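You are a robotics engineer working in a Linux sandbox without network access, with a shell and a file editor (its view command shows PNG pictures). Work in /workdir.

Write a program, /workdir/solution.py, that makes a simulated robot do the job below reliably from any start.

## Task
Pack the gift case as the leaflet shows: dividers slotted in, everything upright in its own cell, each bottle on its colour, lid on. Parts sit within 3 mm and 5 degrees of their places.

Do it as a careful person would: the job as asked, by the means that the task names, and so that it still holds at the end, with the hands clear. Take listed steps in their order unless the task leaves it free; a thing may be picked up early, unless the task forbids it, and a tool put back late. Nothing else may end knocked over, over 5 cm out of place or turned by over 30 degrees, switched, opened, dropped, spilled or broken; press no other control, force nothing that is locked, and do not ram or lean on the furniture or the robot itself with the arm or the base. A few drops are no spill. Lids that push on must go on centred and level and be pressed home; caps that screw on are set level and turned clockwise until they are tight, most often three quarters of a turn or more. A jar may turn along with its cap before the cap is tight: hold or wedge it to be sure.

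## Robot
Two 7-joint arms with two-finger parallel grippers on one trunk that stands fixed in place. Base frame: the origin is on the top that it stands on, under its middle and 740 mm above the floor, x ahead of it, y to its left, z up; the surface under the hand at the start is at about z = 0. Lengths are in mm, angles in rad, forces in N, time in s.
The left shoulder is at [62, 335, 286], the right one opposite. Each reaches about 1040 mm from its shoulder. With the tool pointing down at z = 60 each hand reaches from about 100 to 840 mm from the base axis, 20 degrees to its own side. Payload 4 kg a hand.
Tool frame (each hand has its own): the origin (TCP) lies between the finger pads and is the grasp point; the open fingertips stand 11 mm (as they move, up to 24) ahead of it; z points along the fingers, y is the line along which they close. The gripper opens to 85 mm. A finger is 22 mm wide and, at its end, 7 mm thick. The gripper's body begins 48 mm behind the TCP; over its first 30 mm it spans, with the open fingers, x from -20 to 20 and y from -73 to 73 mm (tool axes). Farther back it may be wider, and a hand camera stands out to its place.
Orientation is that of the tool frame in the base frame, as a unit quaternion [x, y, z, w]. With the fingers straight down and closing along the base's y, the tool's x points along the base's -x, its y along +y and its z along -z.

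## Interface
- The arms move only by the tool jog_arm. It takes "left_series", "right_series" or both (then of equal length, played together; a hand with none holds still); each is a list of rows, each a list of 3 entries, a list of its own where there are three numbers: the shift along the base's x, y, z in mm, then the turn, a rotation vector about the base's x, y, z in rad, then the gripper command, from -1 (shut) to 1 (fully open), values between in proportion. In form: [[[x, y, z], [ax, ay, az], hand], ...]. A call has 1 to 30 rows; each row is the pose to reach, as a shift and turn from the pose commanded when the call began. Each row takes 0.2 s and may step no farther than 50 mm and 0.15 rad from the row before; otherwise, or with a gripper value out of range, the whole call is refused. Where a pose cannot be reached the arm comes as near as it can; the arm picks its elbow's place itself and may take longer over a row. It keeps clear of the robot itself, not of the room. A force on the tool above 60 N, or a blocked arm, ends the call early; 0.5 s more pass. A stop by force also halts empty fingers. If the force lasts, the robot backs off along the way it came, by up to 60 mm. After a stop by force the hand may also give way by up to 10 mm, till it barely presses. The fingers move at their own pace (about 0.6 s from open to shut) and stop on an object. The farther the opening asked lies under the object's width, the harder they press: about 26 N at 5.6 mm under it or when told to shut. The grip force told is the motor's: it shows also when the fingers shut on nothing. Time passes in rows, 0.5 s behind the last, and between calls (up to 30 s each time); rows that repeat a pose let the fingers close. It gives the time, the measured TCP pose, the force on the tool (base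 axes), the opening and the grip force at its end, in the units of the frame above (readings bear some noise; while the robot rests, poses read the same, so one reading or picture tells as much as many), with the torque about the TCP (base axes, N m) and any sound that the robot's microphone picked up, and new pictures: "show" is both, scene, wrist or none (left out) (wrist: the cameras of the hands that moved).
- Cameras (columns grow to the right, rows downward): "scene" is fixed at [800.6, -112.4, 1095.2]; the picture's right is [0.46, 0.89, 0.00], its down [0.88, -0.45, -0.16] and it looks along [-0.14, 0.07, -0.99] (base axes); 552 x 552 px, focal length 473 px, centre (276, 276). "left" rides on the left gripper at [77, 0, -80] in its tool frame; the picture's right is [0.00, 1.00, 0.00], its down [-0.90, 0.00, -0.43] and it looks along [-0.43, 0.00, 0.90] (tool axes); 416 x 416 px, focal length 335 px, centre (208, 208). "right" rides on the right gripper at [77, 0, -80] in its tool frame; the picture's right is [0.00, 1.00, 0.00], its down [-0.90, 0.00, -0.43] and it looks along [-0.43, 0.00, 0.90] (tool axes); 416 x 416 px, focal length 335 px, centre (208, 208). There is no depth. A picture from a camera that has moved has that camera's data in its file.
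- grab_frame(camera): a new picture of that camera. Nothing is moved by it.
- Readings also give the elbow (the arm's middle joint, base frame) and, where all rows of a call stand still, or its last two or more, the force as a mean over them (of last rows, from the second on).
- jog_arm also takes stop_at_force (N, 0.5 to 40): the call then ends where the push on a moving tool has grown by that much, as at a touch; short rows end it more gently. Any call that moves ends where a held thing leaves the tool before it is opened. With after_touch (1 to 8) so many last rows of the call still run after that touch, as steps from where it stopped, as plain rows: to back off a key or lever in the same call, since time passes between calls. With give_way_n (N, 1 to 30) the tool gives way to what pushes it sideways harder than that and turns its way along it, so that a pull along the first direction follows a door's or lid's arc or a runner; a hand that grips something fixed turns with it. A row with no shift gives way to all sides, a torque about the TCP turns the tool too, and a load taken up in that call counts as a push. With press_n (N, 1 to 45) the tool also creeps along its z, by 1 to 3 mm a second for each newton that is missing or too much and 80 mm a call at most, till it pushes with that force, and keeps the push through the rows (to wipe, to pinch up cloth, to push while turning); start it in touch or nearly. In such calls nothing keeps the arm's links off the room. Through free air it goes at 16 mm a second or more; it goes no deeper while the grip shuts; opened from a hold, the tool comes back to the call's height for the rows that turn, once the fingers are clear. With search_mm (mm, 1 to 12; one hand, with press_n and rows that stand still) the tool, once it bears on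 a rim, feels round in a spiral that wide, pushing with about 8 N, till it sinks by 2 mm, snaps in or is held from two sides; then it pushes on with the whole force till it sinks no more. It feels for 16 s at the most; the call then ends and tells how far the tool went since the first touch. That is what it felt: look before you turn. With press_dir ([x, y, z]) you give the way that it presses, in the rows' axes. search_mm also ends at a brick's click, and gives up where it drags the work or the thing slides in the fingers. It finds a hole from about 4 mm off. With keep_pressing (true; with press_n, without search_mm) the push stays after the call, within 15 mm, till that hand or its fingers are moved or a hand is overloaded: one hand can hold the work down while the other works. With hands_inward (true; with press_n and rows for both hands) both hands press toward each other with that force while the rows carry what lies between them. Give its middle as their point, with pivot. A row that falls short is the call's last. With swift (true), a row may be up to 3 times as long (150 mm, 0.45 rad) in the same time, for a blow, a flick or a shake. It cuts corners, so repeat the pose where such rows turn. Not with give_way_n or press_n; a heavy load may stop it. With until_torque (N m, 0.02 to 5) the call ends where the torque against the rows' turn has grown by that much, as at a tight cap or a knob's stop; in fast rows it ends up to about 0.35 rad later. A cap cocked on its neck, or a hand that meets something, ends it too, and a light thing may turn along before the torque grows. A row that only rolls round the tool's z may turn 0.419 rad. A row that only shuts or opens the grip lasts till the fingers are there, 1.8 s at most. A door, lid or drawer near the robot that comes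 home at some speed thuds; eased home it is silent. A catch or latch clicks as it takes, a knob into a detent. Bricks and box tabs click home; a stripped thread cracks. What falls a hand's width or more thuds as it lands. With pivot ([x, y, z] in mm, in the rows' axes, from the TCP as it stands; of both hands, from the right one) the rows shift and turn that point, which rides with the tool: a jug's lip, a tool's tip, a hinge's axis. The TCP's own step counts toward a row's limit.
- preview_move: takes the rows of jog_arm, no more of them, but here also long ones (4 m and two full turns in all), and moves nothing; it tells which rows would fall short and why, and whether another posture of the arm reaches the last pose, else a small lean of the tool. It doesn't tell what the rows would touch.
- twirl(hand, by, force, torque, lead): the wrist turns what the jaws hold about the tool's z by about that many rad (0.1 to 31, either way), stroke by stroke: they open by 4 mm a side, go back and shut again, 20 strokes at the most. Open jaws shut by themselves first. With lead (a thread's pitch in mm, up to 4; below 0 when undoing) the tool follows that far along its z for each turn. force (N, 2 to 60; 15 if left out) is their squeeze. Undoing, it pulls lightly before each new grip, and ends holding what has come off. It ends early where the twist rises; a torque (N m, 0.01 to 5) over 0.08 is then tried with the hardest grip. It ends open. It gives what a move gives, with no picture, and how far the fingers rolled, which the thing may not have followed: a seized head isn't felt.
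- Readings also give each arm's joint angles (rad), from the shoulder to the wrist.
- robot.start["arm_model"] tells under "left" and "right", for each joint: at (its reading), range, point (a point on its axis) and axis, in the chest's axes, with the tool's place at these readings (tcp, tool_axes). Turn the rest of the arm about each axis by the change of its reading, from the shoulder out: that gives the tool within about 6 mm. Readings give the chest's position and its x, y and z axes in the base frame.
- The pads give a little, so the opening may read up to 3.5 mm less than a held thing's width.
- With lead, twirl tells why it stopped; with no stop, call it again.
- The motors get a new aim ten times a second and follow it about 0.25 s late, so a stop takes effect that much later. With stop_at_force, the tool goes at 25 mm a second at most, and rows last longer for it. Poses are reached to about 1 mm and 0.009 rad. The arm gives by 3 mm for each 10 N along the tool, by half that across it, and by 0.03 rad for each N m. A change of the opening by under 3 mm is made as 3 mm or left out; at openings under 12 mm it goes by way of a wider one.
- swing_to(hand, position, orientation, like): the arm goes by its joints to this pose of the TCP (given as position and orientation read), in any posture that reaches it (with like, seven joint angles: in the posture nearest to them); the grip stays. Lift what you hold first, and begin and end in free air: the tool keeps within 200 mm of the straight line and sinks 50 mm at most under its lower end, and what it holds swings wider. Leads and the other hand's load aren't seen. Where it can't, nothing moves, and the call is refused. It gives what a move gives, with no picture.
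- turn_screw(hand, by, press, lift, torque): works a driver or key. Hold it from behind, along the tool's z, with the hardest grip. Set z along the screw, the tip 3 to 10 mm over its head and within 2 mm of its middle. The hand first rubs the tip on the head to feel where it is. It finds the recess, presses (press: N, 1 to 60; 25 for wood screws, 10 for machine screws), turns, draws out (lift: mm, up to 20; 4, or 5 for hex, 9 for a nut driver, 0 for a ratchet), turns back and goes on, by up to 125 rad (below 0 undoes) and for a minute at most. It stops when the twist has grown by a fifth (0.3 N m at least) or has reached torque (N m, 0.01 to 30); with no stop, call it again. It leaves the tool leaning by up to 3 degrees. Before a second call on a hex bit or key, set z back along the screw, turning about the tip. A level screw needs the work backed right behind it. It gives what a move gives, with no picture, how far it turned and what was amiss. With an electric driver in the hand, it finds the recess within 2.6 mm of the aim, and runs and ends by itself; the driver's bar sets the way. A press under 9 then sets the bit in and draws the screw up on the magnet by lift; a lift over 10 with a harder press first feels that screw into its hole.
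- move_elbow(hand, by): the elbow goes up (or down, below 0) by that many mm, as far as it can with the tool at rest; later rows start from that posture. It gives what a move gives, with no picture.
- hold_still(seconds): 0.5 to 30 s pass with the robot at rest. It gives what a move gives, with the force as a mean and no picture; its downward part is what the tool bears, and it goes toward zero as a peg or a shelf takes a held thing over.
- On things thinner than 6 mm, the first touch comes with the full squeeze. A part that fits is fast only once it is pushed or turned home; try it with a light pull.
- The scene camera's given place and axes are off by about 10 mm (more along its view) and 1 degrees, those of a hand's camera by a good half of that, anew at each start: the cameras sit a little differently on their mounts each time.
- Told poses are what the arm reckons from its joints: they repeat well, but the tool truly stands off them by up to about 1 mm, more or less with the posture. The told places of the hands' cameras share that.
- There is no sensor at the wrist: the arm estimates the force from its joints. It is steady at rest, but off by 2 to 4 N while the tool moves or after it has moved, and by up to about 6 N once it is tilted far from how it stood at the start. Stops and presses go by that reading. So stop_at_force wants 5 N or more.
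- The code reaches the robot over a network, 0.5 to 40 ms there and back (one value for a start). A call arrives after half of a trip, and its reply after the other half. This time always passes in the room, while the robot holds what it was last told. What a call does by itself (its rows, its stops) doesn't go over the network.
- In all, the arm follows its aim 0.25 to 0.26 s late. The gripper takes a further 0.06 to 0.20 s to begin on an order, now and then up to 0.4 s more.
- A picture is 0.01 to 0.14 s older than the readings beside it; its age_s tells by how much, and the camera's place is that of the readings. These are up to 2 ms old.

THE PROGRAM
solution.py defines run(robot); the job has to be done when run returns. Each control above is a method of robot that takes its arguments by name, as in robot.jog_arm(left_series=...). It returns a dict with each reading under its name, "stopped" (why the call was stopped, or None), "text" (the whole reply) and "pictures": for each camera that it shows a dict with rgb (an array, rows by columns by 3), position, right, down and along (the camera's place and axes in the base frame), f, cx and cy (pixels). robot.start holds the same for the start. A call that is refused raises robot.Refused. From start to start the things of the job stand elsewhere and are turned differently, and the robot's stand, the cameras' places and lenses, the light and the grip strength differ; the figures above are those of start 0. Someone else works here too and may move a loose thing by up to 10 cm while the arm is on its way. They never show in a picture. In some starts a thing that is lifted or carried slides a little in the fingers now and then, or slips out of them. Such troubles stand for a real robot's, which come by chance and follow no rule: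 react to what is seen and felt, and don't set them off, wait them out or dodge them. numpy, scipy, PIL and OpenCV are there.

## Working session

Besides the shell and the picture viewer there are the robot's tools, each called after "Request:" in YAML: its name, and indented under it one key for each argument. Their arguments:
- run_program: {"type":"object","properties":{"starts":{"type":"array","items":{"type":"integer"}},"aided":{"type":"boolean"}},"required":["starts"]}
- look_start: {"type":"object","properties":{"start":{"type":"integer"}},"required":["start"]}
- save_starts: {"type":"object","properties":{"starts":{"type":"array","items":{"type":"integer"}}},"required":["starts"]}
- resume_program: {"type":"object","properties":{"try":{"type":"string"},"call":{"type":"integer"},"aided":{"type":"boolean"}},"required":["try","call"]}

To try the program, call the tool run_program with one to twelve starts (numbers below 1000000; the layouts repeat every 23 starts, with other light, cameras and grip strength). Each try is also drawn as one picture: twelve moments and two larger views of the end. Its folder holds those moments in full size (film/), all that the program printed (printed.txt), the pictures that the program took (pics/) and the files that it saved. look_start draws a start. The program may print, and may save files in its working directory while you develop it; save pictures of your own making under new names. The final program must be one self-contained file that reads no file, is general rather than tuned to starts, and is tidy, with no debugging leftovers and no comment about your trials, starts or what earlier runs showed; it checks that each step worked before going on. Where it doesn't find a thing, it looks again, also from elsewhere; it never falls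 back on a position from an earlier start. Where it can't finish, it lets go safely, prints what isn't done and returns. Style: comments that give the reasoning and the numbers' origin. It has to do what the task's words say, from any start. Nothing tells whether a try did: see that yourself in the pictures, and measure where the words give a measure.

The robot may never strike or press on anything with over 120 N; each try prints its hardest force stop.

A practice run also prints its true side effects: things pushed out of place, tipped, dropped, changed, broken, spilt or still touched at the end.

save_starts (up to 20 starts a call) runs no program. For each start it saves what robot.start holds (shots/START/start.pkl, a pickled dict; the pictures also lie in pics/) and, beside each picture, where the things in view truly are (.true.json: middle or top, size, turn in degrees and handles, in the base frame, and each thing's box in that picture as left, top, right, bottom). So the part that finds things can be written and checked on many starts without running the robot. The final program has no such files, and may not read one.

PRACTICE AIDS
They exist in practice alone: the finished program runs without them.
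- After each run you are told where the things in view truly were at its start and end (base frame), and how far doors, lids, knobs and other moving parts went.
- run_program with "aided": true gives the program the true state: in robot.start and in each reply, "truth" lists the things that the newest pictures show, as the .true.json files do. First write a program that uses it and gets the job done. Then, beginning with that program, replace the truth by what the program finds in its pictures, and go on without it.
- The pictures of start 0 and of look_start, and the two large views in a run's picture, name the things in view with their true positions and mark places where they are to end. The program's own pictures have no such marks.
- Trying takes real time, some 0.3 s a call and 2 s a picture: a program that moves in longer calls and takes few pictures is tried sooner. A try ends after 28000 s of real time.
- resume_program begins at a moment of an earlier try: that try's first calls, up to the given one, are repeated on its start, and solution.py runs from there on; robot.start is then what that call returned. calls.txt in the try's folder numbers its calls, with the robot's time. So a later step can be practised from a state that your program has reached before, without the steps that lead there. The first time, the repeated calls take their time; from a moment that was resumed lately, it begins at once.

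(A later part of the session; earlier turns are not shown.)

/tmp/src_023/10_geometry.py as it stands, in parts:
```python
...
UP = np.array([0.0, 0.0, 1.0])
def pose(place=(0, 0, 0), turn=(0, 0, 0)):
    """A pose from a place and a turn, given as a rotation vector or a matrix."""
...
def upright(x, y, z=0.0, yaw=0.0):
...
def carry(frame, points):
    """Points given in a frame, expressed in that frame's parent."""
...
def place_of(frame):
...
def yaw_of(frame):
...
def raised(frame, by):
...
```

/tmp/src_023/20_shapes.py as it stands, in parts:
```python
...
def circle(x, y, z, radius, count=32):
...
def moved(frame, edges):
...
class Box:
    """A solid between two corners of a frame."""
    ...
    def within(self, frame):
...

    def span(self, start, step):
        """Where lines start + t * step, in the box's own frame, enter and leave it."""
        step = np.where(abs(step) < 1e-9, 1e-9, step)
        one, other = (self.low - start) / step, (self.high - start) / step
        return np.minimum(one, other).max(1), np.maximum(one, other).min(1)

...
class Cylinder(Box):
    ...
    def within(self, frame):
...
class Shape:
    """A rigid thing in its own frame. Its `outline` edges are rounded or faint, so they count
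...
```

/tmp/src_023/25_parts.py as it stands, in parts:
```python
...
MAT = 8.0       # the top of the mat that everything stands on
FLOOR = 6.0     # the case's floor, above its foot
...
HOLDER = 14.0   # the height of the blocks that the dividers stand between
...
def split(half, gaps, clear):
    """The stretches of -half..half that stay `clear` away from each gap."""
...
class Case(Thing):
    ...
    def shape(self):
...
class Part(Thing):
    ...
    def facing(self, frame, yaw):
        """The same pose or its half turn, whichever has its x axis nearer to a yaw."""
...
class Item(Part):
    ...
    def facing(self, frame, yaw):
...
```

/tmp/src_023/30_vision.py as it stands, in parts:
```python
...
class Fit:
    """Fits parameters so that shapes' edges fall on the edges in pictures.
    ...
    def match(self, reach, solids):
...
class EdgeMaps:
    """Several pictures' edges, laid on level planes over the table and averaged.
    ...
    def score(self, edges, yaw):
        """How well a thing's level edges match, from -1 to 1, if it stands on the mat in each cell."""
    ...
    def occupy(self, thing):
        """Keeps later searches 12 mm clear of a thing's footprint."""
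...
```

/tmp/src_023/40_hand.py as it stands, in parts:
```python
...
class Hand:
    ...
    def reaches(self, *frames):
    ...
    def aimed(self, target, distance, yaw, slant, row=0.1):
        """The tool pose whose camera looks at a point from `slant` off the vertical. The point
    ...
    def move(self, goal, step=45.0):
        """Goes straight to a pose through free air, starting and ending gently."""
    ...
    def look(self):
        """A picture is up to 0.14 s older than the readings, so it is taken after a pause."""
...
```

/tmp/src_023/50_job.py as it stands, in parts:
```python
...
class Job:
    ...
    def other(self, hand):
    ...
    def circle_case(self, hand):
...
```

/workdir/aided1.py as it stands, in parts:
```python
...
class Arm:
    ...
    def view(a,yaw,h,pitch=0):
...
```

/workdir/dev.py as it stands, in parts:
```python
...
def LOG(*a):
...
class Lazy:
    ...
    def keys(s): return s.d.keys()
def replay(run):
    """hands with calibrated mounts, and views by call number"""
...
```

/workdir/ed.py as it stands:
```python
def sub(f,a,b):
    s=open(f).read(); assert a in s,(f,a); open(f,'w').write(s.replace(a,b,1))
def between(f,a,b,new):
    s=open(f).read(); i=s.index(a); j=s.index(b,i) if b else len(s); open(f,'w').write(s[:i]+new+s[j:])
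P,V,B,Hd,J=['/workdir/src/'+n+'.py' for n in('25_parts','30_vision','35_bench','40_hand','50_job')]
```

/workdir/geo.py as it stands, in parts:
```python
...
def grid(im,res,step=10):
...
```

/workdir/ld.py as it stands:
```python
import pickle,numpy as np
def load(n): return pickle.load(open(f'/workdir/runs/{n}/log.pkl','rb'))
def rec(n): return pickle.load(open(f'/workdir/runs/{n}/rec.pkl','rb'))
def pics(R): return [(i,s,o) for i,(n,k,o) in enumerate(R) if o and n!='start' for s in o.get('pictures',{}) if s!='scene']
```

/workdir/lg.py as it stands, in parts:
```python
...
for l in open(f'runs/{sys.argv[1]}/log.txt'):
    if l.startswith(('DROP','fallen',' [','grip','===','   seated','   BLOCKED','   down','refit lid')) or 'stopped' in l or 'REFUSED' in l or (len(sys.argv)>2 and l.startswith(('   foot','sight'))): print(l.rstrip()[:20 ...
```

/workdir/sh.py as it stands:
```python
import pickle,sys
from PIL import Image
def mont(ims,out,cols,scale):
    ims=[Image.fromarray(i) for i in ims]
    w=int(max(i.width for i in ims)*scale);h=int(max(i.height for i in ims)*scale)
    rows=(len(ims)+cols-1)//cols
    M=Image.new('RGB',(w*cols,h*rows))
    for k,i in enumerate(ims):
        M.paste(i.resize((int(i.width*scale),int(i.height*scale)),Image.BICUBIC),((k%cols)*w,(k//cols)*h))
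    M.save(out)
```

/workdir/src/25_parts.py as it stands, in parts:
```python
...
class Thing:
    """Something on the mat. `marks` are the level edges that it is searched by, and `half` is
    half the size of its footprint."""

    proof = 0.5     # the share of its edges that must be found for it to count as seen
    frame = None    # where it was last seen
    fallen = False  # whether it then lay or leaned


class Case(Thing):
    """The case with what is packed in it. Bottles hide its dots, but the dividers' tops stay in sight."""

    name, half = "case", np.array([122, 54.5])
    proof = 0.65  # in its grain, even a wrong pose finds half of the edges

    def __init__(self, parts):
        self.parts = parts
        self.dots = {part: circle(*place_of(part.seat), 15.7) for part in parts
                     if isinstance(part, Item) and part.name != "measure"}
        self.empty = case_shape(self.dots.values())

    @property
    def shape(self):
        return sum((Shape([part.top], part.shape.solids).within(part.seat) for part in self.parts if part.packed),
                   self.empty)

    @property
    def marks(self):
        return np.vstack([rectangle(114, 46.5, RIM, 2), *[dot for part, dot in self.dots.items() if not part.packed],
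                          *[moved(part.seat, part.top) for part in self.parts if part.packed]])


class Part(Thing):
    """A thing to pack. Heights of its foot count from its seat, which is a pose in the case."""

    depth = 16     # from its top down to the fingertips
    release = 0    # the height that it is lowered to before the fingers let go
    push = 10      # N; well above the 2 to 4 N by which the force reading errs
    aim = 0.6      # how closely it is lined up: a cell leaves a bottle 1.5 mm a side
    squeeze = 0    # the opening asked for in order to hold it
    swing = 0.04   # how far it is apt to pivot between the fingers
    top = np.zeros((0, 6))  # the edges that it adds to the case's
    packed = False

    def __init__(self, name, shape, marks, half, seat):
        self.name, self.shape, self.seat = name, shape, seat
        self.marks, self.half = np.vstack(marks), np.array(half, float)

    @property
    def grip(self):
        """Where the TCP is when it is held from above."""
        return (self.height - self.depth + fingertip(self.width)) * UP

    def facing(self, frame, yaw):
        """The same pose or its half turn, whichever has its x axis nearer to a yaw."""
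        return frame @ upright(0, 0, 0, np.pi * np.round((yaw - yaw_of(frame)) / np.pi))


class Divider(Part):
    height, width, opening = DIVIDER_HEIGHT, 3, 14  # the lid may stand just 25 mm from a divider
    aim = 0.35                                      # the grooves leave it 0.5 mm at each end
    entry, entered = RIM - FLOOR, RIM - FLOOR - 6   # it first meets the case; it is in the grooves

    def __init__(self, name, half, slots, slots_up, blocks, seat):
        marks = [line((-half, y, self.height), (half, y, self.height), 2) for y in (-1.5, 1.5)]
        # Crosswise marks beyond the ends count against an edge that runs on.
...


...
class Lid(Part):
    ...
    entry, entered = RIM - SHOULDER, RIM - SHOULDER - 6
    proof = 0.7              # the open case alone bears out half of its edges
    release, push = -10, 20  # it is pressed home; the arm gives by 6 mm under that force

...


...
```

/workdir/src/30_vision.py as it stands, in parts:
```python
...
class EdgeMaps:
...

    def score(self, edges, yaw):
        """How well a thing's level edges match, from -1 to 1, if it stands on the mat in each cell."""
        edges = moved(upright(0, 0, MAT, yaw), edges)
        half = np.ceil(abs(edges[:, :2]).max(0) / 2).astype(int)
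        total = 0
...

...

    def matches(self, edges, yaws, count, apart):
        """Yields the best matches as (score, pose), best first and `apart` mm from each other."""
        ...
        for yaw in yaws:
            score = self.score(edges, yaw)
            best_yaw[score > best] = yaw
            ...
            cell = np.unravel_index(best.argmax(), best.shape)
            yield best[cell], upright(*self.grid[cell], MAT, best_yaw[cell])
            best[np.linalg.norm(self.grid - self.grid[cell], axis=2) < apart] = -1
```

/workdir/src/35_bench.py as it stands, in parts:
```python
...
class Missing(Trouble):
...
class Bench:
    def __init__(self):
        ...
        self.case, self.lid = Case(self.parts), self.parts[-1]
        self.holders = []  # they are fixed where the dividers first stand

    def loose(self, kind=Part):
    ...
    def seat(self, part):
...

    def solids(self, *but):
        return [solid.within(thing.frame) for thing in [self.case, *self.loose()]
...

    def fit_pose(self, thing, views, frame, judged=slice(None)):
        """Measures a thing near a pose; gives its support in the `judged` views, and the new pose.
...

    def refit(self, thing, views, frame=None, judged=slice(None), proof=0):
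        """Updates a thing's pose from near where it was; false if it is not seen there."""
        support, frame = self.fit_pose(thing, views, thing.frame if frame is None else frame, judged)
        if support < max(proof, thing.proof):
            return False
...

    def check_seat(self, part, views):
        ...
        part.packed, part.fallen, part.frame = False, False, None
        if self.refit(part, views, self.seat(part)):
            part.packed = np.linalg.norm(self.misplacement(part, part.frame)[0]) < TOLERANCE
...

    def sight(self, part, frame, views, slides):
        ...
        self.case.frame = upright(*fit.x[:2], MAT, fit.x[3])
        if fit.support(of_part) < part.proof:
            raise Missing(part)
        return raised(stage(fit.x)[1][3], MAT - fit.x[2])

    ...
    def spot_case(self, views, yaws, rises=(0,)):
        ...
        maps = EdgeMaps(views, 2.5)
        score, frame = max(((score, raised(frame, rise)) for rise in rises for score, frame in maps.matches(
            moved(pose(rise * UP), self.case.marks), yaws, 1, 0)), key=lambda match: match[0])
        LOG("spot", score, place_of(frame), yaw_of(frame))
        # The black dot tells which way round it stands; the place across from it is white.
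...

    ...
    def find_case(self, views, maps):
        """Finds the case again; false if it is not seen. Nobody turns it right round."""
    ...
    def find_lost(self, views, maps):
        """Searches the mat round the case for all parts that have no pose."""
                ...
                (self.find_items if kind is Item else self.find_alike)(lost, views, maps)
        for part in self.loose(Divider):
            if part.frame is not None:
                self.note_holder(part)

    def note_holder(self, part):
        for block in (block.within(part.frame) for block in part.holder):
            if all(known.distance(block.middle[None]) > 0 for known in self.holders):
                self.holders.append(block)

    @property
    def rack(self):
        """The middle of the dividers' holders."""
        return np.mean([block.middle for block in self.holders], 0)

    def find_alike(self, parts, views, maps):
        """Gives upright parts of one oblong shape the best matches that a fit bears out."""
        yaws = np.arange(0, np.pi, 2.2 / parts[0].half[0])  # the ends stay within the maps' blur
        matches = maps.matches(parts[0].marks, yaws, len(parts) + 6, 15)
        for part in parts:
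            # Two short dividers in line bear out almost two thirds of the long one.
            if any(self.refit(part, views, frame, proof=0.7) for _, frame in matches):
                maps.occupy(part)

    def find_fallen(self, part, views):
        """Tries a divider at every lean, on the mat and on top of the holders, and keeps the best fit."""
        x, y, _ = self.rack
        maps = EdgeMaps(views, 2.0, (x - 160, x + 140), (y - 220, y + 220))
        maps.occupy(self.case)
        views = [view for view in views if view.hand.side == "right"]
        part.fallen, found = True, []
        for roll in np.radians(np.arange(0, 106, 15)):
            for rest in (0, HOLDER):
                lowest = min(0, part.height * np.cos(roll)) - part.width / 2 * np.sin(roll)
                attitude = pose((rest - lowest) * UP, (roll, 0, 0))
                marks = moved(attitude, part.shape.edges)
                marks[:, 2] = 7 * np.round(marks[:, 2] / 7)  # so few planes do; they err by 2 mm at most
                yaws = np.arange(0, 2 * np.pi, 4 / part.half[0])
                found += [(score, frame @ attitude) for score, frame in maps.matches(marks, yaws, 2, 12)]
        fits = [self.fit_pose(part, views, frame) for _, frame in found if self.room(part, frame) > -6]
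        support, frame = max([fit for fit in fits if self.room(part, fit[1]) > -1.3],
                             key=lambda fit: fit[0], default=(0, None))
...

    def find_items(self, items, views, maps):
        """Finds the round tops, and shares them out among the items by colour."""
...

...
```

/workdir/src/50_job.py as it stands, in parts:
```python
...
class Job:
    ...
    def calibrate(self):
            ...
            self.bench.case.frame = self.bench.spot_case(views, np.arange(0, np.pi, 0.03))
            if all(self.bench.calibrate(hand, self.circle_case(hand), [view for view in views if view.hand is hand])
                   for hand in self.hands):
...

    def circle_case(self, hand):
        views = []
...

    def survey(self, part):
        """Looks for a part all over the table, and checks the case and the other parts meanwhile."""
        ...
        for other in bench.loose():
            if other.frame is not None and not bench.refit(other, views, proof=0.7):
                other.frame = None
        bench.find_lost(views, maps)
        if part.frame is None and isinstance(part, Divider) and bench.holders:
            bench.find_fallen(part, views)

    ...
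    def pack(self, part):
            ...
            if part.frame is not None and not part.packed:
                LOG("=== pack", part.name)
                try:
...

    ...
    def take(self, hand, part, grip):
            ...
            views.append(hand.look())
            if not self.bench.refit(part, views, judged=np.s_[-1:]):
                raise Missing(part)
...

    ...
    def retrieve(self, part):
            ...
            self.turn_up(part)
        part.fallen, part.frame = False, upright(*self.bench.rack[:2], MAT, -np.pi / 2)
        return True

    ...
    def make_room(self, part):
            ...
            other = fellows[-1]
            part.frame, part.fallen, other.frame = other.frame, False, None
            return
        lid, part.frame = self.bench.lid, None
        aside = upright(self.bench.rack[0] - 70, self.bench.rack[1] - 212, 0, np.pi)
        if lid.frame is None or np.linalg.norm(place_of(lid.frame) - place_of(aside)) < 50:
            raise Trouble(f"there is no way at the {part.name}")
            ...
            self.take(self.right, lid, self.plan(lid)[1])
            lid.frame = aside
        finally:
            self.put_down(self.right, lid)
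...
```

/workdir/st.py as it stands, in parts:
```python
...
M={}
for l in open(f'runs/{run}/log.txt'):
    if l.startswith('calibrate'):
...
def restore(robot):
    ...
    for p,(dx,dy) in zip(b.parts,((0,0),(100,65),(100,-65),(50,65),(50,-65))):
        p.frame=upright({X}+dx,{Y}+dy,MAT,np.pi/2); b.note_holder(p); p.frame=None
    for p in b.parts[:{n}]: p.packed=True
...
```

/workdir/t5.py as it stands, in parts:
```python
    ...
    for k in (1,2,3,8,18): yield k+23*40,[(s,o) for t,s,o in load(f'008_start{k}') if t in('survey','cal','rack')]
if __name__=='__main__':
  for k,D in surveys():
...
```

```bash
cd /workdir && python - <<'E'
from ed import *
S='/workdir/src/20_shapes.py'
sub(S,'''    def span(self, start, step):
        """Where''','''    def grown(self, by):
        return Box(self.low - by, self.high + by, self.frame)

    def span(self, start, step):
        """Where''')
between(P,"    proof = 0.5     # the share","class Case","""    proof = 0.55    # the share of its edges that must be found for it to count as seen
    ground = MAT    # the height that it stands at
    frame = None    # where it was last seen
    fallen = False  # whether it then lay or leaned


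""")
sub(P,"""    top = np.zeros((0, 6))  # the edges""","""    proof_in_seat = 0.5
    top = np.zeros((0, 6))  # the edges""")
sub(P,"    proof = 0.7              # the open case","    proof_in_seat = 0.7      # the open case")
sub(P,"""it is in the grooves
""","""it is in the grooves
    proof = 0.7  # two short ones in line bear out almost two thirds of the long one
    home = None  # its pose in its holder
""")
# maps
sub(V,'''    def score(self, edges, yaw):
        """How well a thing's level edges match, from -1 to 1, if it stands on the mat in each cell."""
        edges = moved(upright(0, 0, MAT, yaw), edges)
''','''    def score(self, edges):
        """How well level edges match, from -1 to 1, if they are shifted to each cell."""
''')
sub(V,"def matches(self, edges, yaws, count, apart):","def matches(self, edges, yaws, count, apart, ground=MAT):")
sub(V,"score = self.score(edges, yaw)","score = self.score(moved(upright(0, 0, ground, yaw), edges))")
sub(V,"upright(*self.grid[cell], MAT, best_yaw[cell])","upright(*self.grid[cell], ground, best_yaw[cell])")
# bench
sub(B,"        self.holders = []  # they are fixed where the dividers first stand\n","")
sub(B,"    def solids(self, *but):",'''    @property
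    def holders(self):
        return [block.within(part.home) for part in self.parts if isinstance(part, Divider) and part.home is not None
                for block in part.holder]

    @property
    def rack(self):
        """The middle of the dividers' holders."""
        return np.mean([block.middle for block in self.holders], 0)

    def solids(self, *but):''')
sub(B,"judged=slice(None), proof=0):","judged=slice(None), proof=None):")
sub(B,"support < max(proof, thing.proof)","support < (proof or thing.proof)")
sub(B,"self.refit(part, views, self.seat(part)):","self.refit(part, views, self.seat(part), proof=part.proof_in_seat):")
sub(B,"< part.proof:\n            raise Missing(part)","< part.proof_in_seat:\n            raise Missing(part)")
between(B,"        score, frame = max(((score, raised(frame, rise))","        LOG(\"spot\"","""        score, frame = max((next(maps.matches(self.case.marks, yaws, 1, 0, MAT + rise)) for rise in rises),
                           key=lambda match: match[0])
""")
between(B,"        for part in self.loose(Divider):\n            if part.frame is not None:\n                self.note_holder","    def find_items",'''        for part in self.loose(Divider):
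            if part.home is None:
                part.home = part.frame

    def find_alike(self, parts, views, maps):
        """Gives upright parts of one oblong shape the best matches that a fit bears out."""
        yaws = np.arange(0, np.pi, 2.2 / parts[0].half[0])  # the ends stay within the maps' blur
        matches = maps.matches(parts[0].marks, yaws, len(parts) + 6, 15, parts[0].ground)
        for part in parts:
            if any(self.refit(part, views, frame) for _, frame in matches):
                maps.occupy(part)

    def find_fallen(self, part, views):
        """Tries a divider at every lean, on the mat and on top of the holders, and keeps the best fit."""
        x, y, _ = self.rack
        maps = EdgeMaps(views, 2.0, (x - 170, x + 150), (y - 220, y + 220))
        maps.occupy(self.case)
        part.fallen, frames = True, []
        for roll, rest in product(np.radians(np.arange(0, 91, 15)), (0, HOLDER)):
            attitude = pose((rest + part.width / 2 * np.sin(roll)) * UP, (roll, 0, 0))
            marks = moved(attitude, part.shape.edges)
            marks[:, 2] = 7 * np.round(marks[:, 2] / 7)  # so that few planes do
            yaws = np.arange(0, 2 * np.pi, 4 / part.half[0])
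            frames += [self.fit_pose(part, views, frame @ attitude)[1] for _, frame in maps.matches(marks, yaws, 2, 12)]
        upside_down = pose(part.height * UP, (np.pi, 0, 0))
        found = [(self.evidence(part, views, frame @ flip), frame @ flip) for frame in frames
                 for flip in (np.eye(4), upside_down)]
        evidence, frame = max(found, key=lambda fit: fit[0])
        for e, f in sorted(found, key=lambda fit: -fit[0])[:6]: LOG("   cand", round(e, 2), carry(f, 28 * UP), f[:3, 2])
        LOG("fallen", evidence, frame)
        part.frame, part.fallen = (frame, True) if evidence > 0.4 else (None, False)

    def evidence(self, part, views, frame):
        """The support of a divider's lengthwise edges or of its ends and slots, whichever is less.
        Edges that lie on known things do not count, and few edges in sight count for little."""
        edges, solids = part.shape.edges, [solid.grown(2.5) for solid in self.solids(part)]
        if carry(frame, edges[:, :3])[:, 2].min() < MAT - 2:
            return 0.0
        pieces = [Shape([edges[edges[:, 3] == along]], part.shape.solids) for along in (1, 0)]
        fits = [Fit(lambda _: [(view, view.camera, piece, frame) for view in views], [], [], (), solids)
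                for piece in pieces]
        return min(fit.hits.sum() / (fit.in_sight.sum() + 60) for fit in fits)

''')
# job
sub(J,"self.circle_case(hand), [view","self.circle(hand), [view")
between(J,"    def circle_case","    def survey",'''    def circle(self, hand, target=None):
        """Close pictures from four sides, of the case unless another point is given."""
        target = carry(self.bench.case.frame, FLOOR * UP) if target is None else target
        views = []
        for quarter in range(4):
            goal = hand.aimed(target, 290, hand.sign * quarter * np.pi / 2, 0.36)
            if hand.reaches(goal):
                hand.move(goal)
                views.append(hand.look())
        hand.rest()
        return views

''')
s=open(J).read().replace("circle_case(","circle("); open(J,'w').write(s)
sub(J,"bench.refit(other, views, proof=0.7)","bench.refit(other, views)")
sub(J,"bench.find_fallen(part, views)","bench.find_fallen(part, views[len(views) // 2:] + self.circle(self.right, bench.rack))")
sub(J,"judged=np.s_[-1:]):","judged=np.s_[-1:], proof=0.5):")
sub(J,"part.fallen, part.frame = False, upright(*self.bench.rack[:2], MAT, -np.pi / 2)","part.fallen, part.frame = False, part.facing(part.home, -np.pi / 2)")
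sub(J,"""            part.frame, part.fallen, other.frame = other.frame, False, None
""","""            part.frame, part.fallen, other.frame = other.frame, False, None
            part.home, other.home = other.home, part.home
""")
sub(J,"if lid.frame is None or np.linalg.norm(place_of(lid.frame) - place_of(aside)) < 50:","if lid.frame is None or lid.ground < MAT:")
sub(J,"            lid.frame = aside\n","            lid.frame, lid.ground = aside, 0\n")
E
sed -i 's/p.frame=upright({X}+dx,{Y}+dy,MAT,np.pi\/2); b.note_holder(p); p.frame=None/p.home=upright({X}+dx,{Y}+dy,MAT,np.pi\/2)/' st.py
cat > t42.py <<'E'
"""replays the fallen-divider searches of recorded runs"""
from dev import *
import dev,re
def searches(run):
    n=0; name=None; done=set(); parked=False
    for l in open(f'runs/{run}/log.txt'):
        m=re.match(r'  #(\d+)',l)
        if m: n=int(m[1])
        if l.startswith('=== pack'): name=l[9:].strip()
        if l.startswith('   seated'): done.add(name)
        if l.startswith('refit lid') and ' 0.  ]' in l.split(']')[0]+']': parked=True
        if l.startswith('fallen'): yield n,set(done),parked,l.split()[1][:4]
def go(run,X,Y,pick=None):
    R,Vw,C=replay(run)
    for k,(n,done,parked,old) in enumerate(searches(run)):
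        if pick and k not in pick: continue
        ids=[i for i in Vw.keys() if i<=n][-20:]; views=[Vw[i] for i in ids]
        b=Bench(); b.case.frame=upright(C[0],C[1],MAT,C[3])
        for p,(dx,dy) in zip(b.parts,((0,0),(100,65),(100,-65),(50,65),(50,-65))): p.home=upright(X+dx,Y+dy,MAT,np.pi/2); p.packed=p.name in done
        if parked: b.lid.ground=0
        dev.LOG=lambda *a: print(*a) if a[0]=='   cand' else None
        maps=EdgeMaps(views,1.2); b.find_case(views,maps); b.find_lost(views,maps)
        lost=[p for p in b.loose(Divider) if p.frame is None]
        T={tuple(np.round(t['middle'])) for i in ids for t in R[i][2].get('truth',[]) if 'divider' in t['name']} if 0 else ''
        print(run,k,n,'old',old,'lost',[p.name for p in lost],'lid',b.lid.frame is not None,T,flush=True); t=time.time()
        if lost: b.find_fallen(lost[0],views[10:]); print('   t',round(time.time()-t),flush=True)
if __name__=='__main__': go(sys.argv[1],560,-270,[int(a) for a in sys.argv[2:]])
E
(python t42.py 024_start3 0 1 2 3 5 > /tmp/o3 2>&1 &  timeout 560 python t42.py 024_start2 > /tmp/o2 2>&1; wait) ; cat /tmp/o3 /tmp/o2
```

```text
Still running in the background as job /tmp/bash_jobs.1000/e4a020abe871 (pid 5973).
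```

```bash
cd /workdir; cat /tmp/bash_jobs.1000/e4a020abe871/rc /tmp/bash_jobs.1000/e4a020abe871/stderr; cat /tmp/o3 /tmp/o2; pgrep -af t42
```

```text
0
024_start3 0 171 old 0.83 lost ['long divider'] lid True 
   cand 0.0 [ 562.09 -412.66   40.26] [-0.04 -0.05  1.  ]
   cand 0.0 [ 562.09 -412.66   40.26] [ 0.04  0.05 -1.  ]
   cand 0.0 [ 576.11 -412.7    40.66] [-0.04 -0.05  1.  ]
   cand 0.0 [ 576.11 -412.7    40.66] [ 0.04  0.05 -1.  ]
   cand 0.0 [ 562.53 -414.05   49.07] [ 0.   -0.02  1.  ]
   cand 0.0 [ 562.53 -414.05   49.07] [-0.    0.02 -1.  ]
   t 91
024_start3 1 229 old 0.54 lost ['long divider', 'short divider 3', 'short divider 4'] lid True 
   cand 0.0 [ 610.76 -267.37   35.69] [ 0.01 -0.    1.  ]
   cand 0.0 [ 610.76 -267.37   35.69] [-0.01  0.   -1.  ]
   cand 0.0 [ 563.78 -408.86   39.33] [0.01 0.07 1.  ]
   cand 0.0 [ 563.78 -408.86   39.33] [-0.01 -0.07 -1.  ]
   cand 0.0 [ 696.07 -199.87   52.59] [-0.02 -0.02  1.  ]
   cand 0.0 [ 696.07 -199.87   52.59] [ 0.02  0.02 -1.  ]
   t 86
024_start3 2 271 old 0.60 lost ['long divider'] lid True 
   cand 0.0 [ 610.02 -267.24   35.86] [-0.01  0.02  1.  ]
   cand 0.0 [ 610.02 -267.24   35.86] [ 0.01 -0.02 -1.  ]
   cand 0.0 [ 569.14 -407.65   42.82] [0.05 0.01 1.  ]
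   cand 0.0 [ 569.14 -407.65   42.82] [-0.05 -0.01 -1.  ]
   cand 0.0 [ 561.47 -410.57   49.93] [0.05 0.01 1.  ]
   cand 0.0 [ 561.47 -410.57   49.93] [-0.05 -0.01 -1.  ]
   t 91
024_start3 3 327 old 0.61 lost ['long divider', 'short divider 3', 'short divider 4'] lid True 
   cand 0.0 [ 610.84 -266.94   35.17] [0.01 0.01 1.  ]
   cand 0.0 [ 610.84 -266.94   35.17] [-0.01 -0.01 -1.  ]
   cand 0.0 [ 610.84 -266.87   35.16] [0.01 0.01 1.  ]
   cand 0.0 [ 610.84 -266.87   35.16] [-0.01 -0.01 -1.  ]
   cand 0.0 [ 610.55 -267.29   37.44] [0.01 0.03 1.  ]
   cand 0.0 [ 610.55 -267.29   37.44] [-0.01 -0.03 -1.  ]
   t 87
024_start3 5 429 old 0.56 lost ['long divider'] lid True 
   cand 0.0 [ 610.07 -267.32   35.88] [-0.01  0.01  1.  ]
   cand 0.0 [ 610.07 -267.32   35.88] [ 0.01 -0.01 -1.  ]
   cand 0.0 [ 567.09 -407.42   45.05] [-0.  0.  1.]
   cand 0.0 [ 567.09 -407.42   45.05] [ 0. -0. -1.]
   cand 0.0 [ 561.75 -408.44   46.09] [ 0.03 -0.04  1.  ]
   cand 0.0 [ 561.75 -408.44   46.09] [-0.03  0.04 -1.  ]
   t 90
024_start2 0 127 old 0.91 lost ['long divider'] lid True 
   cand 0.0 [ 550.3  -269.9    47.74] [ 0.03 -0.03  1.  ]
   cand 0.0 [ 550.3  -269.9    47.74] [-0.03  0.03 -1.  ]
   cand 0.0 [ 609.94 -267.55   35.81] [ 0. -0.  1.]
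   cand 0.0 [ 609.94 -267.55   35.81] [-0.  0. -1.]
   cand 0.0 [ 548.3  -268.48   54.18] [ 0.03 -0.06  1.  ]
   cand 0.0 [ 548.3  -268.48   54.18] [-0.03  0.06 -1.  ]
   t 97
024_start2 1 188 old 0.98 lost ['long divider'] lid True 
   cand 0.0 [ 677.37 -273.5    34.81] [ 0.17 -0.01  0.99]
   cand 0.0 [ 677.37 -273.5    34.81] [-0.17  0.01 -0.99]
   cand 0.0 [ 678.5  -260.62   34.38] [ 0.13 -0.01  0.99]
   cand 0.0 [ 678.5  -260.62   34.38] [-0.13  0.01 -0.99]
   cand 0.0 [ 673.15 -272.93   54.91] [-0.03  0.    1.  ]
   cand 0.0 [ 673.15 -272.93   54.91] [ 0.03 -0.   -1.  ]
   t 86
024_start2 2 299 old 0.89 lost ['short divider 4'] lid True 
   cand 0.0 [ 609.85 -205.11   36.06] [-0.    0.01  1.  ]
   cand 0.0 [ 609.85 -205.11   36.06] [ 0.   -0.01 -1.  ]
   cand 0.0 [ 609.89 -334.83   35.82] [ 0.   -0.01  1.  ]
   cand 0.0 [ 609.89 -334.83   35.82] [-0.    0.01 -1.  ]
   cand 0.0 [ 659.05 -335.47   43.7 ] [-0.03  0.    1.  ]
   cand 0.0 [ 659.05 -335.47   43.7 ] [ 0.03 -0.   -1.  ]
   t 37
024_start2 3 401 old 0.93 lost ['short divider 4'] lid True 
   cand 0.0 [ 611.36 -334.96   36.72] [0.07 0.   1.  ]
   cand 0.0 [ 611.36 -334.96   36.72] [-0.07 -0.   -1.  ]
   cand 0.0 [ 609.84 -205.11   35.45] [-0. -0.  1.]
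   cand 0.0 [ 609.84 -205.11   35.45] [ 0.  0. -1.]
   cand 0.0 [ 609.52 -335.32   45.71] [-0.03 -0.01  1.  ]
   cand 0.0 [ 609.52 -335.32   45.71] [ 0.03  0.01 -1.  ]
   t 39
024_start2 4 489 old 0.93 lost ['short divider 3', 'short divider 4'] lid True 
   cand 0.0 [ 560. -482.   36.] [0. 0. 1.]
   cand 0.0 [ 560. -482.   36.] [-0. -0. -1.]
   cand 0.0 [ 572. -482.   36.] [0. 0. 1.]
   cand 0.0 [ 572. -482.   36.] [-0. -0. -1.]
   cand 0.0 [ 626.77 -333.51   61.28] [-0.2  -0.    0.98]
   cand 0.0 [ 626.77 -333.51   61.28] [ 0.2   0.   -0.98]
   t 39
024_start2 5 576 old 0.89 lost ['short divider 4'] lid True 
   cand 0.0 [ 636.03 -408.97   40.2 ] [-0.02  0.07  1.  ]
   cand 0.0 [ 636.03 -408.97   40.2 ] [ 0.02 -0.07 -1.  ]
   cand 0.0 [ 629.05 -408.9    40.71] [-0.03  0.07  1.  ]
   cand 0.0 [ 629.05 -408.9    40.71] [ 0.03 -0.07 -1.  ]
   cand 0.0 [ 692.62 -332.09   55.12] [-0.04 -0.01  1.  ]
   cand 0.0 [ 692.62 -332.09   55.12] [ 0.04  0.01 -1.  ]
   t 39
```

```bash
cd /workdir && python - <<'E'
from ed import *
sub(B,"edges[edges[:, 3] == along]","edges[edges[:, 3].round() == along]")
sub(J,"isinstance(part, Divider) and bench.holders:","isinstance(part, Divider) and part.home is not None:")
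E
sed -n '1,/=== pack/p' runs/024_start3/log.txt | grep "divider" | cut -c1-150
cat > t43.py <<'E'
from dev import *
import dev
R,Vw,C=replay('024_start3')
for n in (45,229,327):
    ids=[i for i in Vw.keys() if i<=n][-20:]; views=[Vw[i] for i in ids]
    maps=EdgeMaps(views,1.2); b=Bench(); b.case.frame=upright(C[0],C[1],MAT,C[3]); maps.occupy(b.case)
    for p in b.parts[:2]:
        print(n,p.name)
        for s,f in maps.matches(p.marks,np.arange(0,np.pi,2.2/p.half[0]),10,15):
            dev.LOG=lambda *a:None
            sup,g=b.fit_pose(p,views,f); print('   ',round(s,2),place_of(f),round(yaw_of(f),2),round(sup,2),place_of(g))
E
python t43.py
```

```text
refit long divider 2 [ 560.03 -269.67    8.  ] [ 0.33 -0.03  1.69 -0.    0.    0.  ] 0.65 [253 172] 2382
refit long divider 2 [ 560.03 -269.68    8.  ] [16.32 -0.02  1.67 -0.    0.    0.  ] 0.65 [253 172] 2382
refit long divider 2 [ 560.03 -269.66    8.  ] [-15.66  -0.04   1.68  -0.     0.     0.  ] 0.65 [253 172] 2381
refit long divider 2 [ 610.49 -272.6     8.  ] [-4.6  -0.5  -0.16  0.   -0.    0.  ] 0.56 [253 173] 2042
refit long divider 2 [617.64 560.72   8.  ] [-2.34  0.76 -0.17  0.    0.   -0.02] 0.41 [0 0] 853
refit long divider 2 [684.62 -20.52   8.  ] [-0.54 -0.61  0.22 -0.   -0.   -0.  ] 0.25 [36  0] 2136
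refit long divider 2 [684.62  82.99   8.  ] [ 1.   -0.6   0.75 -0.    0.    0.01] 0.27 [0 0] 2158
refit short divider 1 1 [ 609.98 -204.9     8.  ] [ 1.1   0.01  0.67 -0.   -0.   -0.01] 0.74 [181   0] 1225
refit short divider 2 1 [ 610.15 -334.87    8.  ] [-0.87 -0.14  0.57  0.    0.   -0.01] 0.71 [ 92 175] 930
refit short divider 3 2 [ 559.54 -337.05    8.  ] [ 2.95  0.44 -0.53 -0.   -0.    0.  ] 0.6 [ 92 181] 1109
refit short divider 3 2 [ 559.85 -202.39    8.  ] [-4.39  0.18  0.62 -0.   -0.   -0.01] 0.62 [181   0] 1413
refit short divider 3 2 [ 660.16 -204.83    8.  ] [ 1.17 -0.17  0.57 -0.   -0.   -0.01] 0.7 [181   0] 1300
refit short divider 3 2 [ 660.09 -334.71    8.  ] [-0.71 -0.09 -0.94 -0.   -0.   -0.01] 0.66 [107 175] 988
refit short divider 3 2 [ 559.5  -246.73    8.  ] [-4.72  0.53  0.02  0.   -0.   -0.01] 0.55 [131  63] 1301
refit short divider 3 2 [ 559.26 -291.13    8.  ] [-3.12  0.76 -0.11  0.    0.   -0.01] 0.53 [117 119] 1265
refit short divider 3 2 [291.47  93.39   8.  ] [ 1.45 -1.41 -0.11 -0.   -0.   -0.  ] 0.29 [0 0] 720
refit short divider 3 2 [ 559.58 -249.28    8.  ] [ 8.73  0.35  0.02  0.    0.   -0.01] 0.53 [130  66] 1300
refit long divider 2 [520.32  17.04  14.  ] [-2.93  4.72 -0.46  0.   -0.   -0.  ] 0.19 [0 0] 2276
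refit short divider 1 1 [ 610.01 -204.88    8.  ] [ 0.02 -0.03 -0.14 -0.   -0.   -0.  ] 0.8 [147   0] 1224
refit short divider 2 1 [ 610.16 -334.77    8.  ] [ 0.11 -0.01  0.18  0.   -0.   -0.  ] 0.74 [112 132] 912
refit long divider 1 [ 560.28 -269.8     8.  ] [ 0.2  -0.28  0.42  0.    0.    0.  ] 0.81 [233 132] 2251
refit short divider 3 1 [ 660.04 -204.76    8.  ] [-0.76 -0.03  0.28 -0.   -0.   -0.01] 0.74 [145   0] 1002
refit short divider 4 1 [ 660.42 -334.44    8.  ] [ 1.56 -0.43  0.21  0.    0.   -0.01] 0.78 [118 132] 751
=== pack long divider
45 long divider
    0.61 [ 560. -270.    8.] 1.57 0.65 [ 560.03 -269.67    8.  ]
    0.55 [ 560. -286.    8.] 1.57 0.65 [ 560.03 -269.68    8.  ]
    0.55 [ 560. -254.    8.] 1.57 0.65 [ 560.03 -269.66    8.  ]
    0.51 [ 610. -268.    8.] 1.57 0.56 [ 610.5  -272.61    8.  ]
    0.5 [620. 560.   8.] 0.02 0.4 [617.64 560.72   8.  ]
    0.5 [684. -20.   8.] 1.59 0.25 [684.62 -20.51   8.  ]
    0.5 [684.  82.   8.] 1.55 0.27 [684.64  82.98   8.  ]
    0.5 [ 560. -238.    8.] 1.57 0.48 [ 559.82 -225.2     8.  ]
    0.49 [596. 560.   8.] 3.12 0.41 [597.74 560.88   8.  ]
    0.49 [684.  -4.   8.] 1.59 0.26 [684.43  -4.28   8.  ]
45 short divider 1
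    0.54 [ 610. -206.    8.] 1.58 0.74 [ 609.98 -204.91    8.  ]
    0.53 [ 610. -334.    8.] 1.58 0.71 [ 610.15 -334.87    8.  ]
    0.5 [ 560. -340.    8.] 1.58 0.6 [ 559.55 -337.05    8.  ]
    0.49 [ 560. -198.    8.] 1.58 0.62 [ 559.85 -202.39    8.  ]
    0.49 [ 660. -206.    8.] 1.58 0.7 [ 660.16 -204.83    8.  ]
    0.47 [ 660. -334.    8.] 1.58 0.66 [ 660.09 -334.71    8.  ]
    0.46 [ 560. -242.    8.] 1.58 0.55 [ 559.5  -246.74    8.  ]
    0.45 [ 560. -288.    8.] 1.58 0.53 [ 559.27 -291.12    8.  ]
    0.45 [290.  92.   8.] 1.53 0.29 [291.46  93.37   8.  ]
    0.43 [ 560. -258.    8.] 1.58 0.53 [ 559.58 -249.31    8.  ]
229 long divider
    0.48 [684.  82.   8.] 1.55 0.31 [685.66  83.27   8.  ]
    0.47 [684.  66.   8.] 1.55 0.3 [685.52  63.09   8.  ]
    0.47 [346.  30.   8.] 1.53 0.2 [345.48  24.73   8.  ]
    0.47 [684. 100.   8.] 1.55 0.3 [685.59 100.18   8.  ]
    0.47 [684. -22.   8.] 1.59 0.26 [684.89 -25.1    8.  ]
    0.46 [684. -38.   8.] 1.59 0.31 [685.18 -42.96   8.  ]
    0.46 [684.  50.   8.] 1.55 0.29 [685.57  48.72   8.  ]
    0.46 [684. 130.   8.] 1.55 0.31 [685.45 128.95   8.  ]
    0.46 [684.  -6.   8.] 1.59 0.26 [684.81  -5.19   8.  ]
    0.46 [342.  12.   8.] 1.59 0.26 [338.87  12.26   8.  ]
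229 short divider 1
    0.49 [ 610. -204.    8.] 1.58 0.76 [ 610.15 -204.94    8.  ]
    0.46 [ 610. -334.    8.] 1.58 0.78 [ 610.42 -334.86    8.  ]
    0.45 [ 660. -206.    8.] 1.58 0.69 [ 660.14 -204.95    8.  ]
    0.44 [290.  90.   8.] 1.53 0.27 [291.66  93.59   8.  ]
    0.42 [288.  36.   8.] 1.53 0.25 [289.17  33.72   8.  ]
    0.42 [ 282. -136.    8.] 1.29 0.3 [ 282.43 -136.71    8.  ]
    0.41 [ 658. -336.    8.] 1.63 0.67 [ 660.11 -334.88    8.  ]
    0.39 [338.  28.   8.] 1.53 0.4 [336.66  28.     8.  ]
    0.39 [288.  54.   8.] 1.53 0.22 [289.95  52.02   8.  ]
    0.38 [684.  32.   8.] 1.53 0.3 [683.65  31.39   8.  ]
327 long divider
    0.48 [630. 548.   8.] 0.0 0.3 [615.66 547.67   8.  ]
    0.47 [680.  88.   8.] 1.55 0.22 [680.2   87.45   8.  ]
    0.47 [680.  72.   8.] 1.55 0.26 [678.98  69.04   8.  ]
    0.46 [680. 106.   8.] 1.55 0.23 [680.39 102.37   8.  ]
    0.46 [680. -14.   8.] 1.59 0.19 [680.13 -17.29   8.  ]
    0.46 [680.  56.   8.] 1.55 0.25 [678.98  56.44   8.  ]
    0.46 [680.   6.   8.] 1.59 0.18 [680.16   6.72   8.  ]
    0.45 [680.  22.   8.] 1.59 0.25 [679.01  21.99   8.  ]
    0.45 [372. 548.   8.] 3.14 0.36 [380.22 544.58   8.  ]
    0.45 [680.  40.   8.] 1.55 0.25 [678.99  38.83   8.  ]
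327 short divider 1
    0.5 [746. 596.   8.] 1.58 0.45 [746.42 593.89   8.  ]
    0.48 [ 610. -206.    8.] 1.58 0.78 [ 610.12 -205.01    8.  ]
    0.46 [698. 548.   8.] 0.05 0.47 [702.77 544.88   8.  ]
    0.44 [ 610. -336.    8.] 1.58 0.87 [ 610.37 -334.56    8.  ]
    0.43 [288.  34.   8.] 1.53 0.21 [288.92  32.37   8.  ]
    0.43 [290.  90.   8.] 1.53 0.27 [288.74  90.52   8.  ]
    0.41 [ 282. -136.    8.] 1.29 0.28 [ 282.93 -135.48    8.  ]
    0.41 [ 660. -336.    8.] 1.58 0.64 [ 660.72 -334.62    8.  ]
    0.4 [ 660. -206.    8.] 1.58 0.7 [ 660.15 -204.76    8.  ]
    0.39 [746. 612.   8.] 1.53 0.38 [746.96 611.98   8.  ]
```

```bash
cd /workdir && cat > t44.py <<'E'
from dev import *
import dev
dev.LOG=lambda *a:None
def both(b,part,views,frame):
    edges=part.shape.edges; solids=[s.grown(2.5) for s in b.solids(part)]
    fits=[Fit(lambda _:[(v,v.camera,Shape([edges[edges[:,3].round()==a]],part.shape.solids),frame) for v in views],[],[],(),solids) for a in (1,0)]
    return [round(f.hits.sum()/(f.in_sight.sum()+60),2) for f in fits]
for run in sys.argv[1:]:
    R,Vw,C=replay(run); views=[Vw[i] for i in list(Vw.keys())[:20]]
    X,Y=round((C[0]+35)/10)*10,round((C[1]-290)/10)*10
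    maps=EdgeMaps(views,1.2); b=Bench(); b.case.frame=upright(C[0],C[1],MAT,C[3]); maps.occupy(b.case)
    b.find_alike([b.lid],views,maps)
    for p,T in ((b.parts[0],[(X,Y)]),(b.parts[1],[(X+a,Y+c) for a in(50,100) for c in(-65,65)])):
        good,bad={},{}
        for k,(s,f) in enumerate(maps.matches(p.marks,np.arange(0,np.pi,2.2/p.half[0]),12,15)):
            sup,g=b.fit_pose(p,views,f); ok=np.linalg.norm(np.array(T)-g[:2,3],axis=1).min()<2
            (good if ok else bad).setdefault(tuple((g[:2,3]/5).round()),(k,round(sup,2),*both(b,p,views,g)))
        fm=lambda L:' '.join('(%d %.2f %.2f %.2f)'%l for l in L)
        print(run,p.name[:5],'TRUE',fm(good.values()),' FALSE',fm(sorted(bad.values(),key=lambda l:-min(l[2:]))[:3]),flush=True)
E
(python t44.py 024_start3 024_start1 024_start2 017_start100 017_start101 017_start102 013_start25 > /tmp/o3 2>&1 &  python t44.py 017_start103 017_start52 017_start64 014_start26 014_start29 014_start31 014_start41 > /tmp/o2 2>&1; wait) ; cat /tmp/o3 /tmp/o2
```

```text
024_start3 long  TRUE (0 0.65 0.50 0.82)  FALSE (3 0.56 0.55 0.49) (7 0.48 0.39 0.51) (6 0.27 0.32 0.13)
024_start3 short TRUE (0 0.74 0.65 0.75) (1 0.71 0.59 0.70) (4 0.70 0.54 0.81) (5 0.66 0.37 0.75)  FALSE (3 0.62 0.51 0.65) (2 0.60 0.49 0.61) (6 0.55 0.49 0.52)
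024_start1 long  TRUE (0 0.86 0.84 0.74)  FALSE (2 0.64 0.68 0.47) (1 0.64 0.72 0.42) (7 0.62 0.68 0.41)
024_start1 short TRUE (0 0.89 0.80 0.78) (1 0.90 0.84 0.80) (2 0.79 0.72 0.65) (3 0.86 0.84 0.73)  FALSE (4 0.80 0.86 0.60) (5 0.72 0.80 0.47) (6 0.67 0.82 0.37)
024_start2 long  TRUE (0 0.81 0.77 0.76)  FALSE (1 0.61 0.62 0.50) (6 0.59 0.61 0.47) (2 0.63 0.71 0.42)
024_start2 short TRUE (0 0.87 0.83 0.77) (1 0.87 0.78 0.76) (2 0.85 0.79 0.75) (3 0.77 0.69 0.67)  FALSE (4 0.77 0.79 0.61) (5 0.68 0.72 0.49) (6 0.67 0.79 0.41)
017_start100 long  TRUE (0 0.78 0.74 0.74)  FALSE (1 0.66 0.67 0.48) (2 0.68 0.73 0.47) (7 0.55 0.58 0.41)
017_start100 short TRUE (0 0.88 0.75 0.81) (1 0.91 0.81 0.76) (2 0.87 0.76 0.80) (3 0.91 0.86 0.75)  FALSE (4 0.65 0.53 0.64) (5 0.71 0.76 0.47) (8 0.59 0.54 0.46)
017_start101 long  TRUE (0 0.88 0.89 0.70)  FALSE (1 0.64 0.67 0.49) (2 0.69 0.74 0.48) (3 0.78 0.89 0.43)
017_start101 short TRUE (0 0.93 0.85 0.74) (1 0.87 0.80 0.74) (2 0.81 0.75 0.73) (3 0.88 0.83 0.74)  FALSE (4 0.72 0.84 0.43) (5 0.76 0.83 0.42) (11 0.59 0.69 0.29)
017_start102 long  TRUE (0 0.84 0.76 0.83)  FALSE (7 0.62 0.61 0.54) (1 0.72 0.59 0.49) (2 0.66 0.68 0.46)
017_start102 short TRUE (0 0.92 0.62 0.77) (1 0.92 0.76 0.83) (2 0.94 0.69 0.82) (3 0.91 0.70 0.78)  FALSE (4 0.70 0.76 0.53) (5 0.73 0.73 0.48) (6 0.47 0.44 0.36)
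013_start25 long  TRUE (0 0.79 0.74 0.76)  FALSE (2 0.71 0.75 0.51) (6 0.58 0.59 0.49) (1 0.68 0.75 0.45)
013_start25 short TRUE (0 0.90 0.83 0.75) (1 0.88 0.84 0.77) (2 0.86 0.83 0.69) (3 0.88 0.85 0.74)  FALSE (5 0.75 0.75 0.62) (4 0.67 0.73 0.46) (7 0.65 0.74 0.42)
017_start103 long  TRUE (0 0.88 0.90 0.70)  FALSE (2 0.63 0.62 0.57) (3 0.71 0.77 0.49) (4 0.50 0.51 0.25)
017_start103 short TRUE (0 0.81 0.74 0.77) (1 0.90 0.85 0.77) (2 0.91 0.88 0.79) (3 0.81 0.72 0.75)  FALSE (6 0.80 0.91 0.53) (11 0.75 0.86 0.48) (5 0.71 0.81 0.42)
017_start52 long  TRUE (0 0.90 0.88 0.76)  FALSE (3 0.71 0.72 0.55) (6 0.68 0.70 0.53) (1 0.69 0.74 0.47)
017_start52 short TRUE (0 0.93 0.83 0.76) (1 0.92 0.83 0.84) (2 0.86 0.78 0.67) (3 0.90 0.81 0.80)  FALSE (5 0.73 0.85 0.44) (4 0.76 0.82 0.42) (7 0.73 0.85 0.42)
017_start64 long  TRUE (0 0.70 0.67 0.62)  FALSE (1 0.53 0.50 0.37) (3 0.52 0.50 0.37) (7 0.26 0.32 0.11)
017_start64 short TRUE (0 0.76 0.54 0.69) (1 0.71 0.56 0.69) (2 0.65 0.56 0.67) (3 0.71 0.58 0.69)  FALSE (5 0.67 0.68 0.50) (4 0.56 0.45 0.46) (11 0.62 0.65 0.42)
014_start26 long  TRUE (0 0.73 0.67 0.73)  FALSE (6 0.54 0.53 0.47) (3 0.65 0.74 0.40) (1 0.62 0.69 0.39)
014_start26 short TRUE (0 0.91 0.82 0.79) (1 0.82 0.77 0.73) (2 0.84 0.79 0.72) (3 0.87 0.85 0.69)  FALSE (5 0.67 0.66 0.55) (4 0.69 0.70 0.52) (6 0.57 0.63 0.40)
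014_start29 long  TRUE (0 0.79 0.70 0.81)  FALSE (6 0.58 0.56 0.52) (2 0.72 0.76 0.50) (1 0.68 0.71 0.49)
014_start29 short TRUE (0 0.93 0.80 0.79) (1 0.92 0.83 0.75) (2 0.93 0.86 0.83) (3 0.92 0.80 0.86)  FALSE (5 0.75 0.72 0.63) (4 0.69 0.68 0.50) (8 0.67 0.68 0.50)
014_start31 long  TRUE (0 0.75 0.68 0.76)  FALSE (6 0.55 0.54 0.50) (5 0.55 0.54 0.49) (2 0.66 0.72 0.48)
014_start31 short TRUE (0 0.95 0.86 0.84) (1 0.75 0.74 0.63) (2 0.90 0.77 0.80) (3 0.74 0.66 0.61)  FALSE (4 0.76 0.74 0.60) (5 0.68 0.64 0.59) (6 0.65 0.64 0.51)
014_start41 long  TRUE (0 0.87 0.93 0.63)  FALSE (1 0.59 0.60 0.49) (2 0.65 0.73 0.39) (3 0.73 0.89 0.27)
014_start41 short TRUE (0 0.87 0.85 0.68) (1 0.80 0.73 0.75) (2 0.81 0.73 0.75) (3 0.85 0.82 0.68)  FALSE (4 0.79 0.90 0.47) (5 0.73 0.86 0.46) (6 0.75 0.91 0.39)
```

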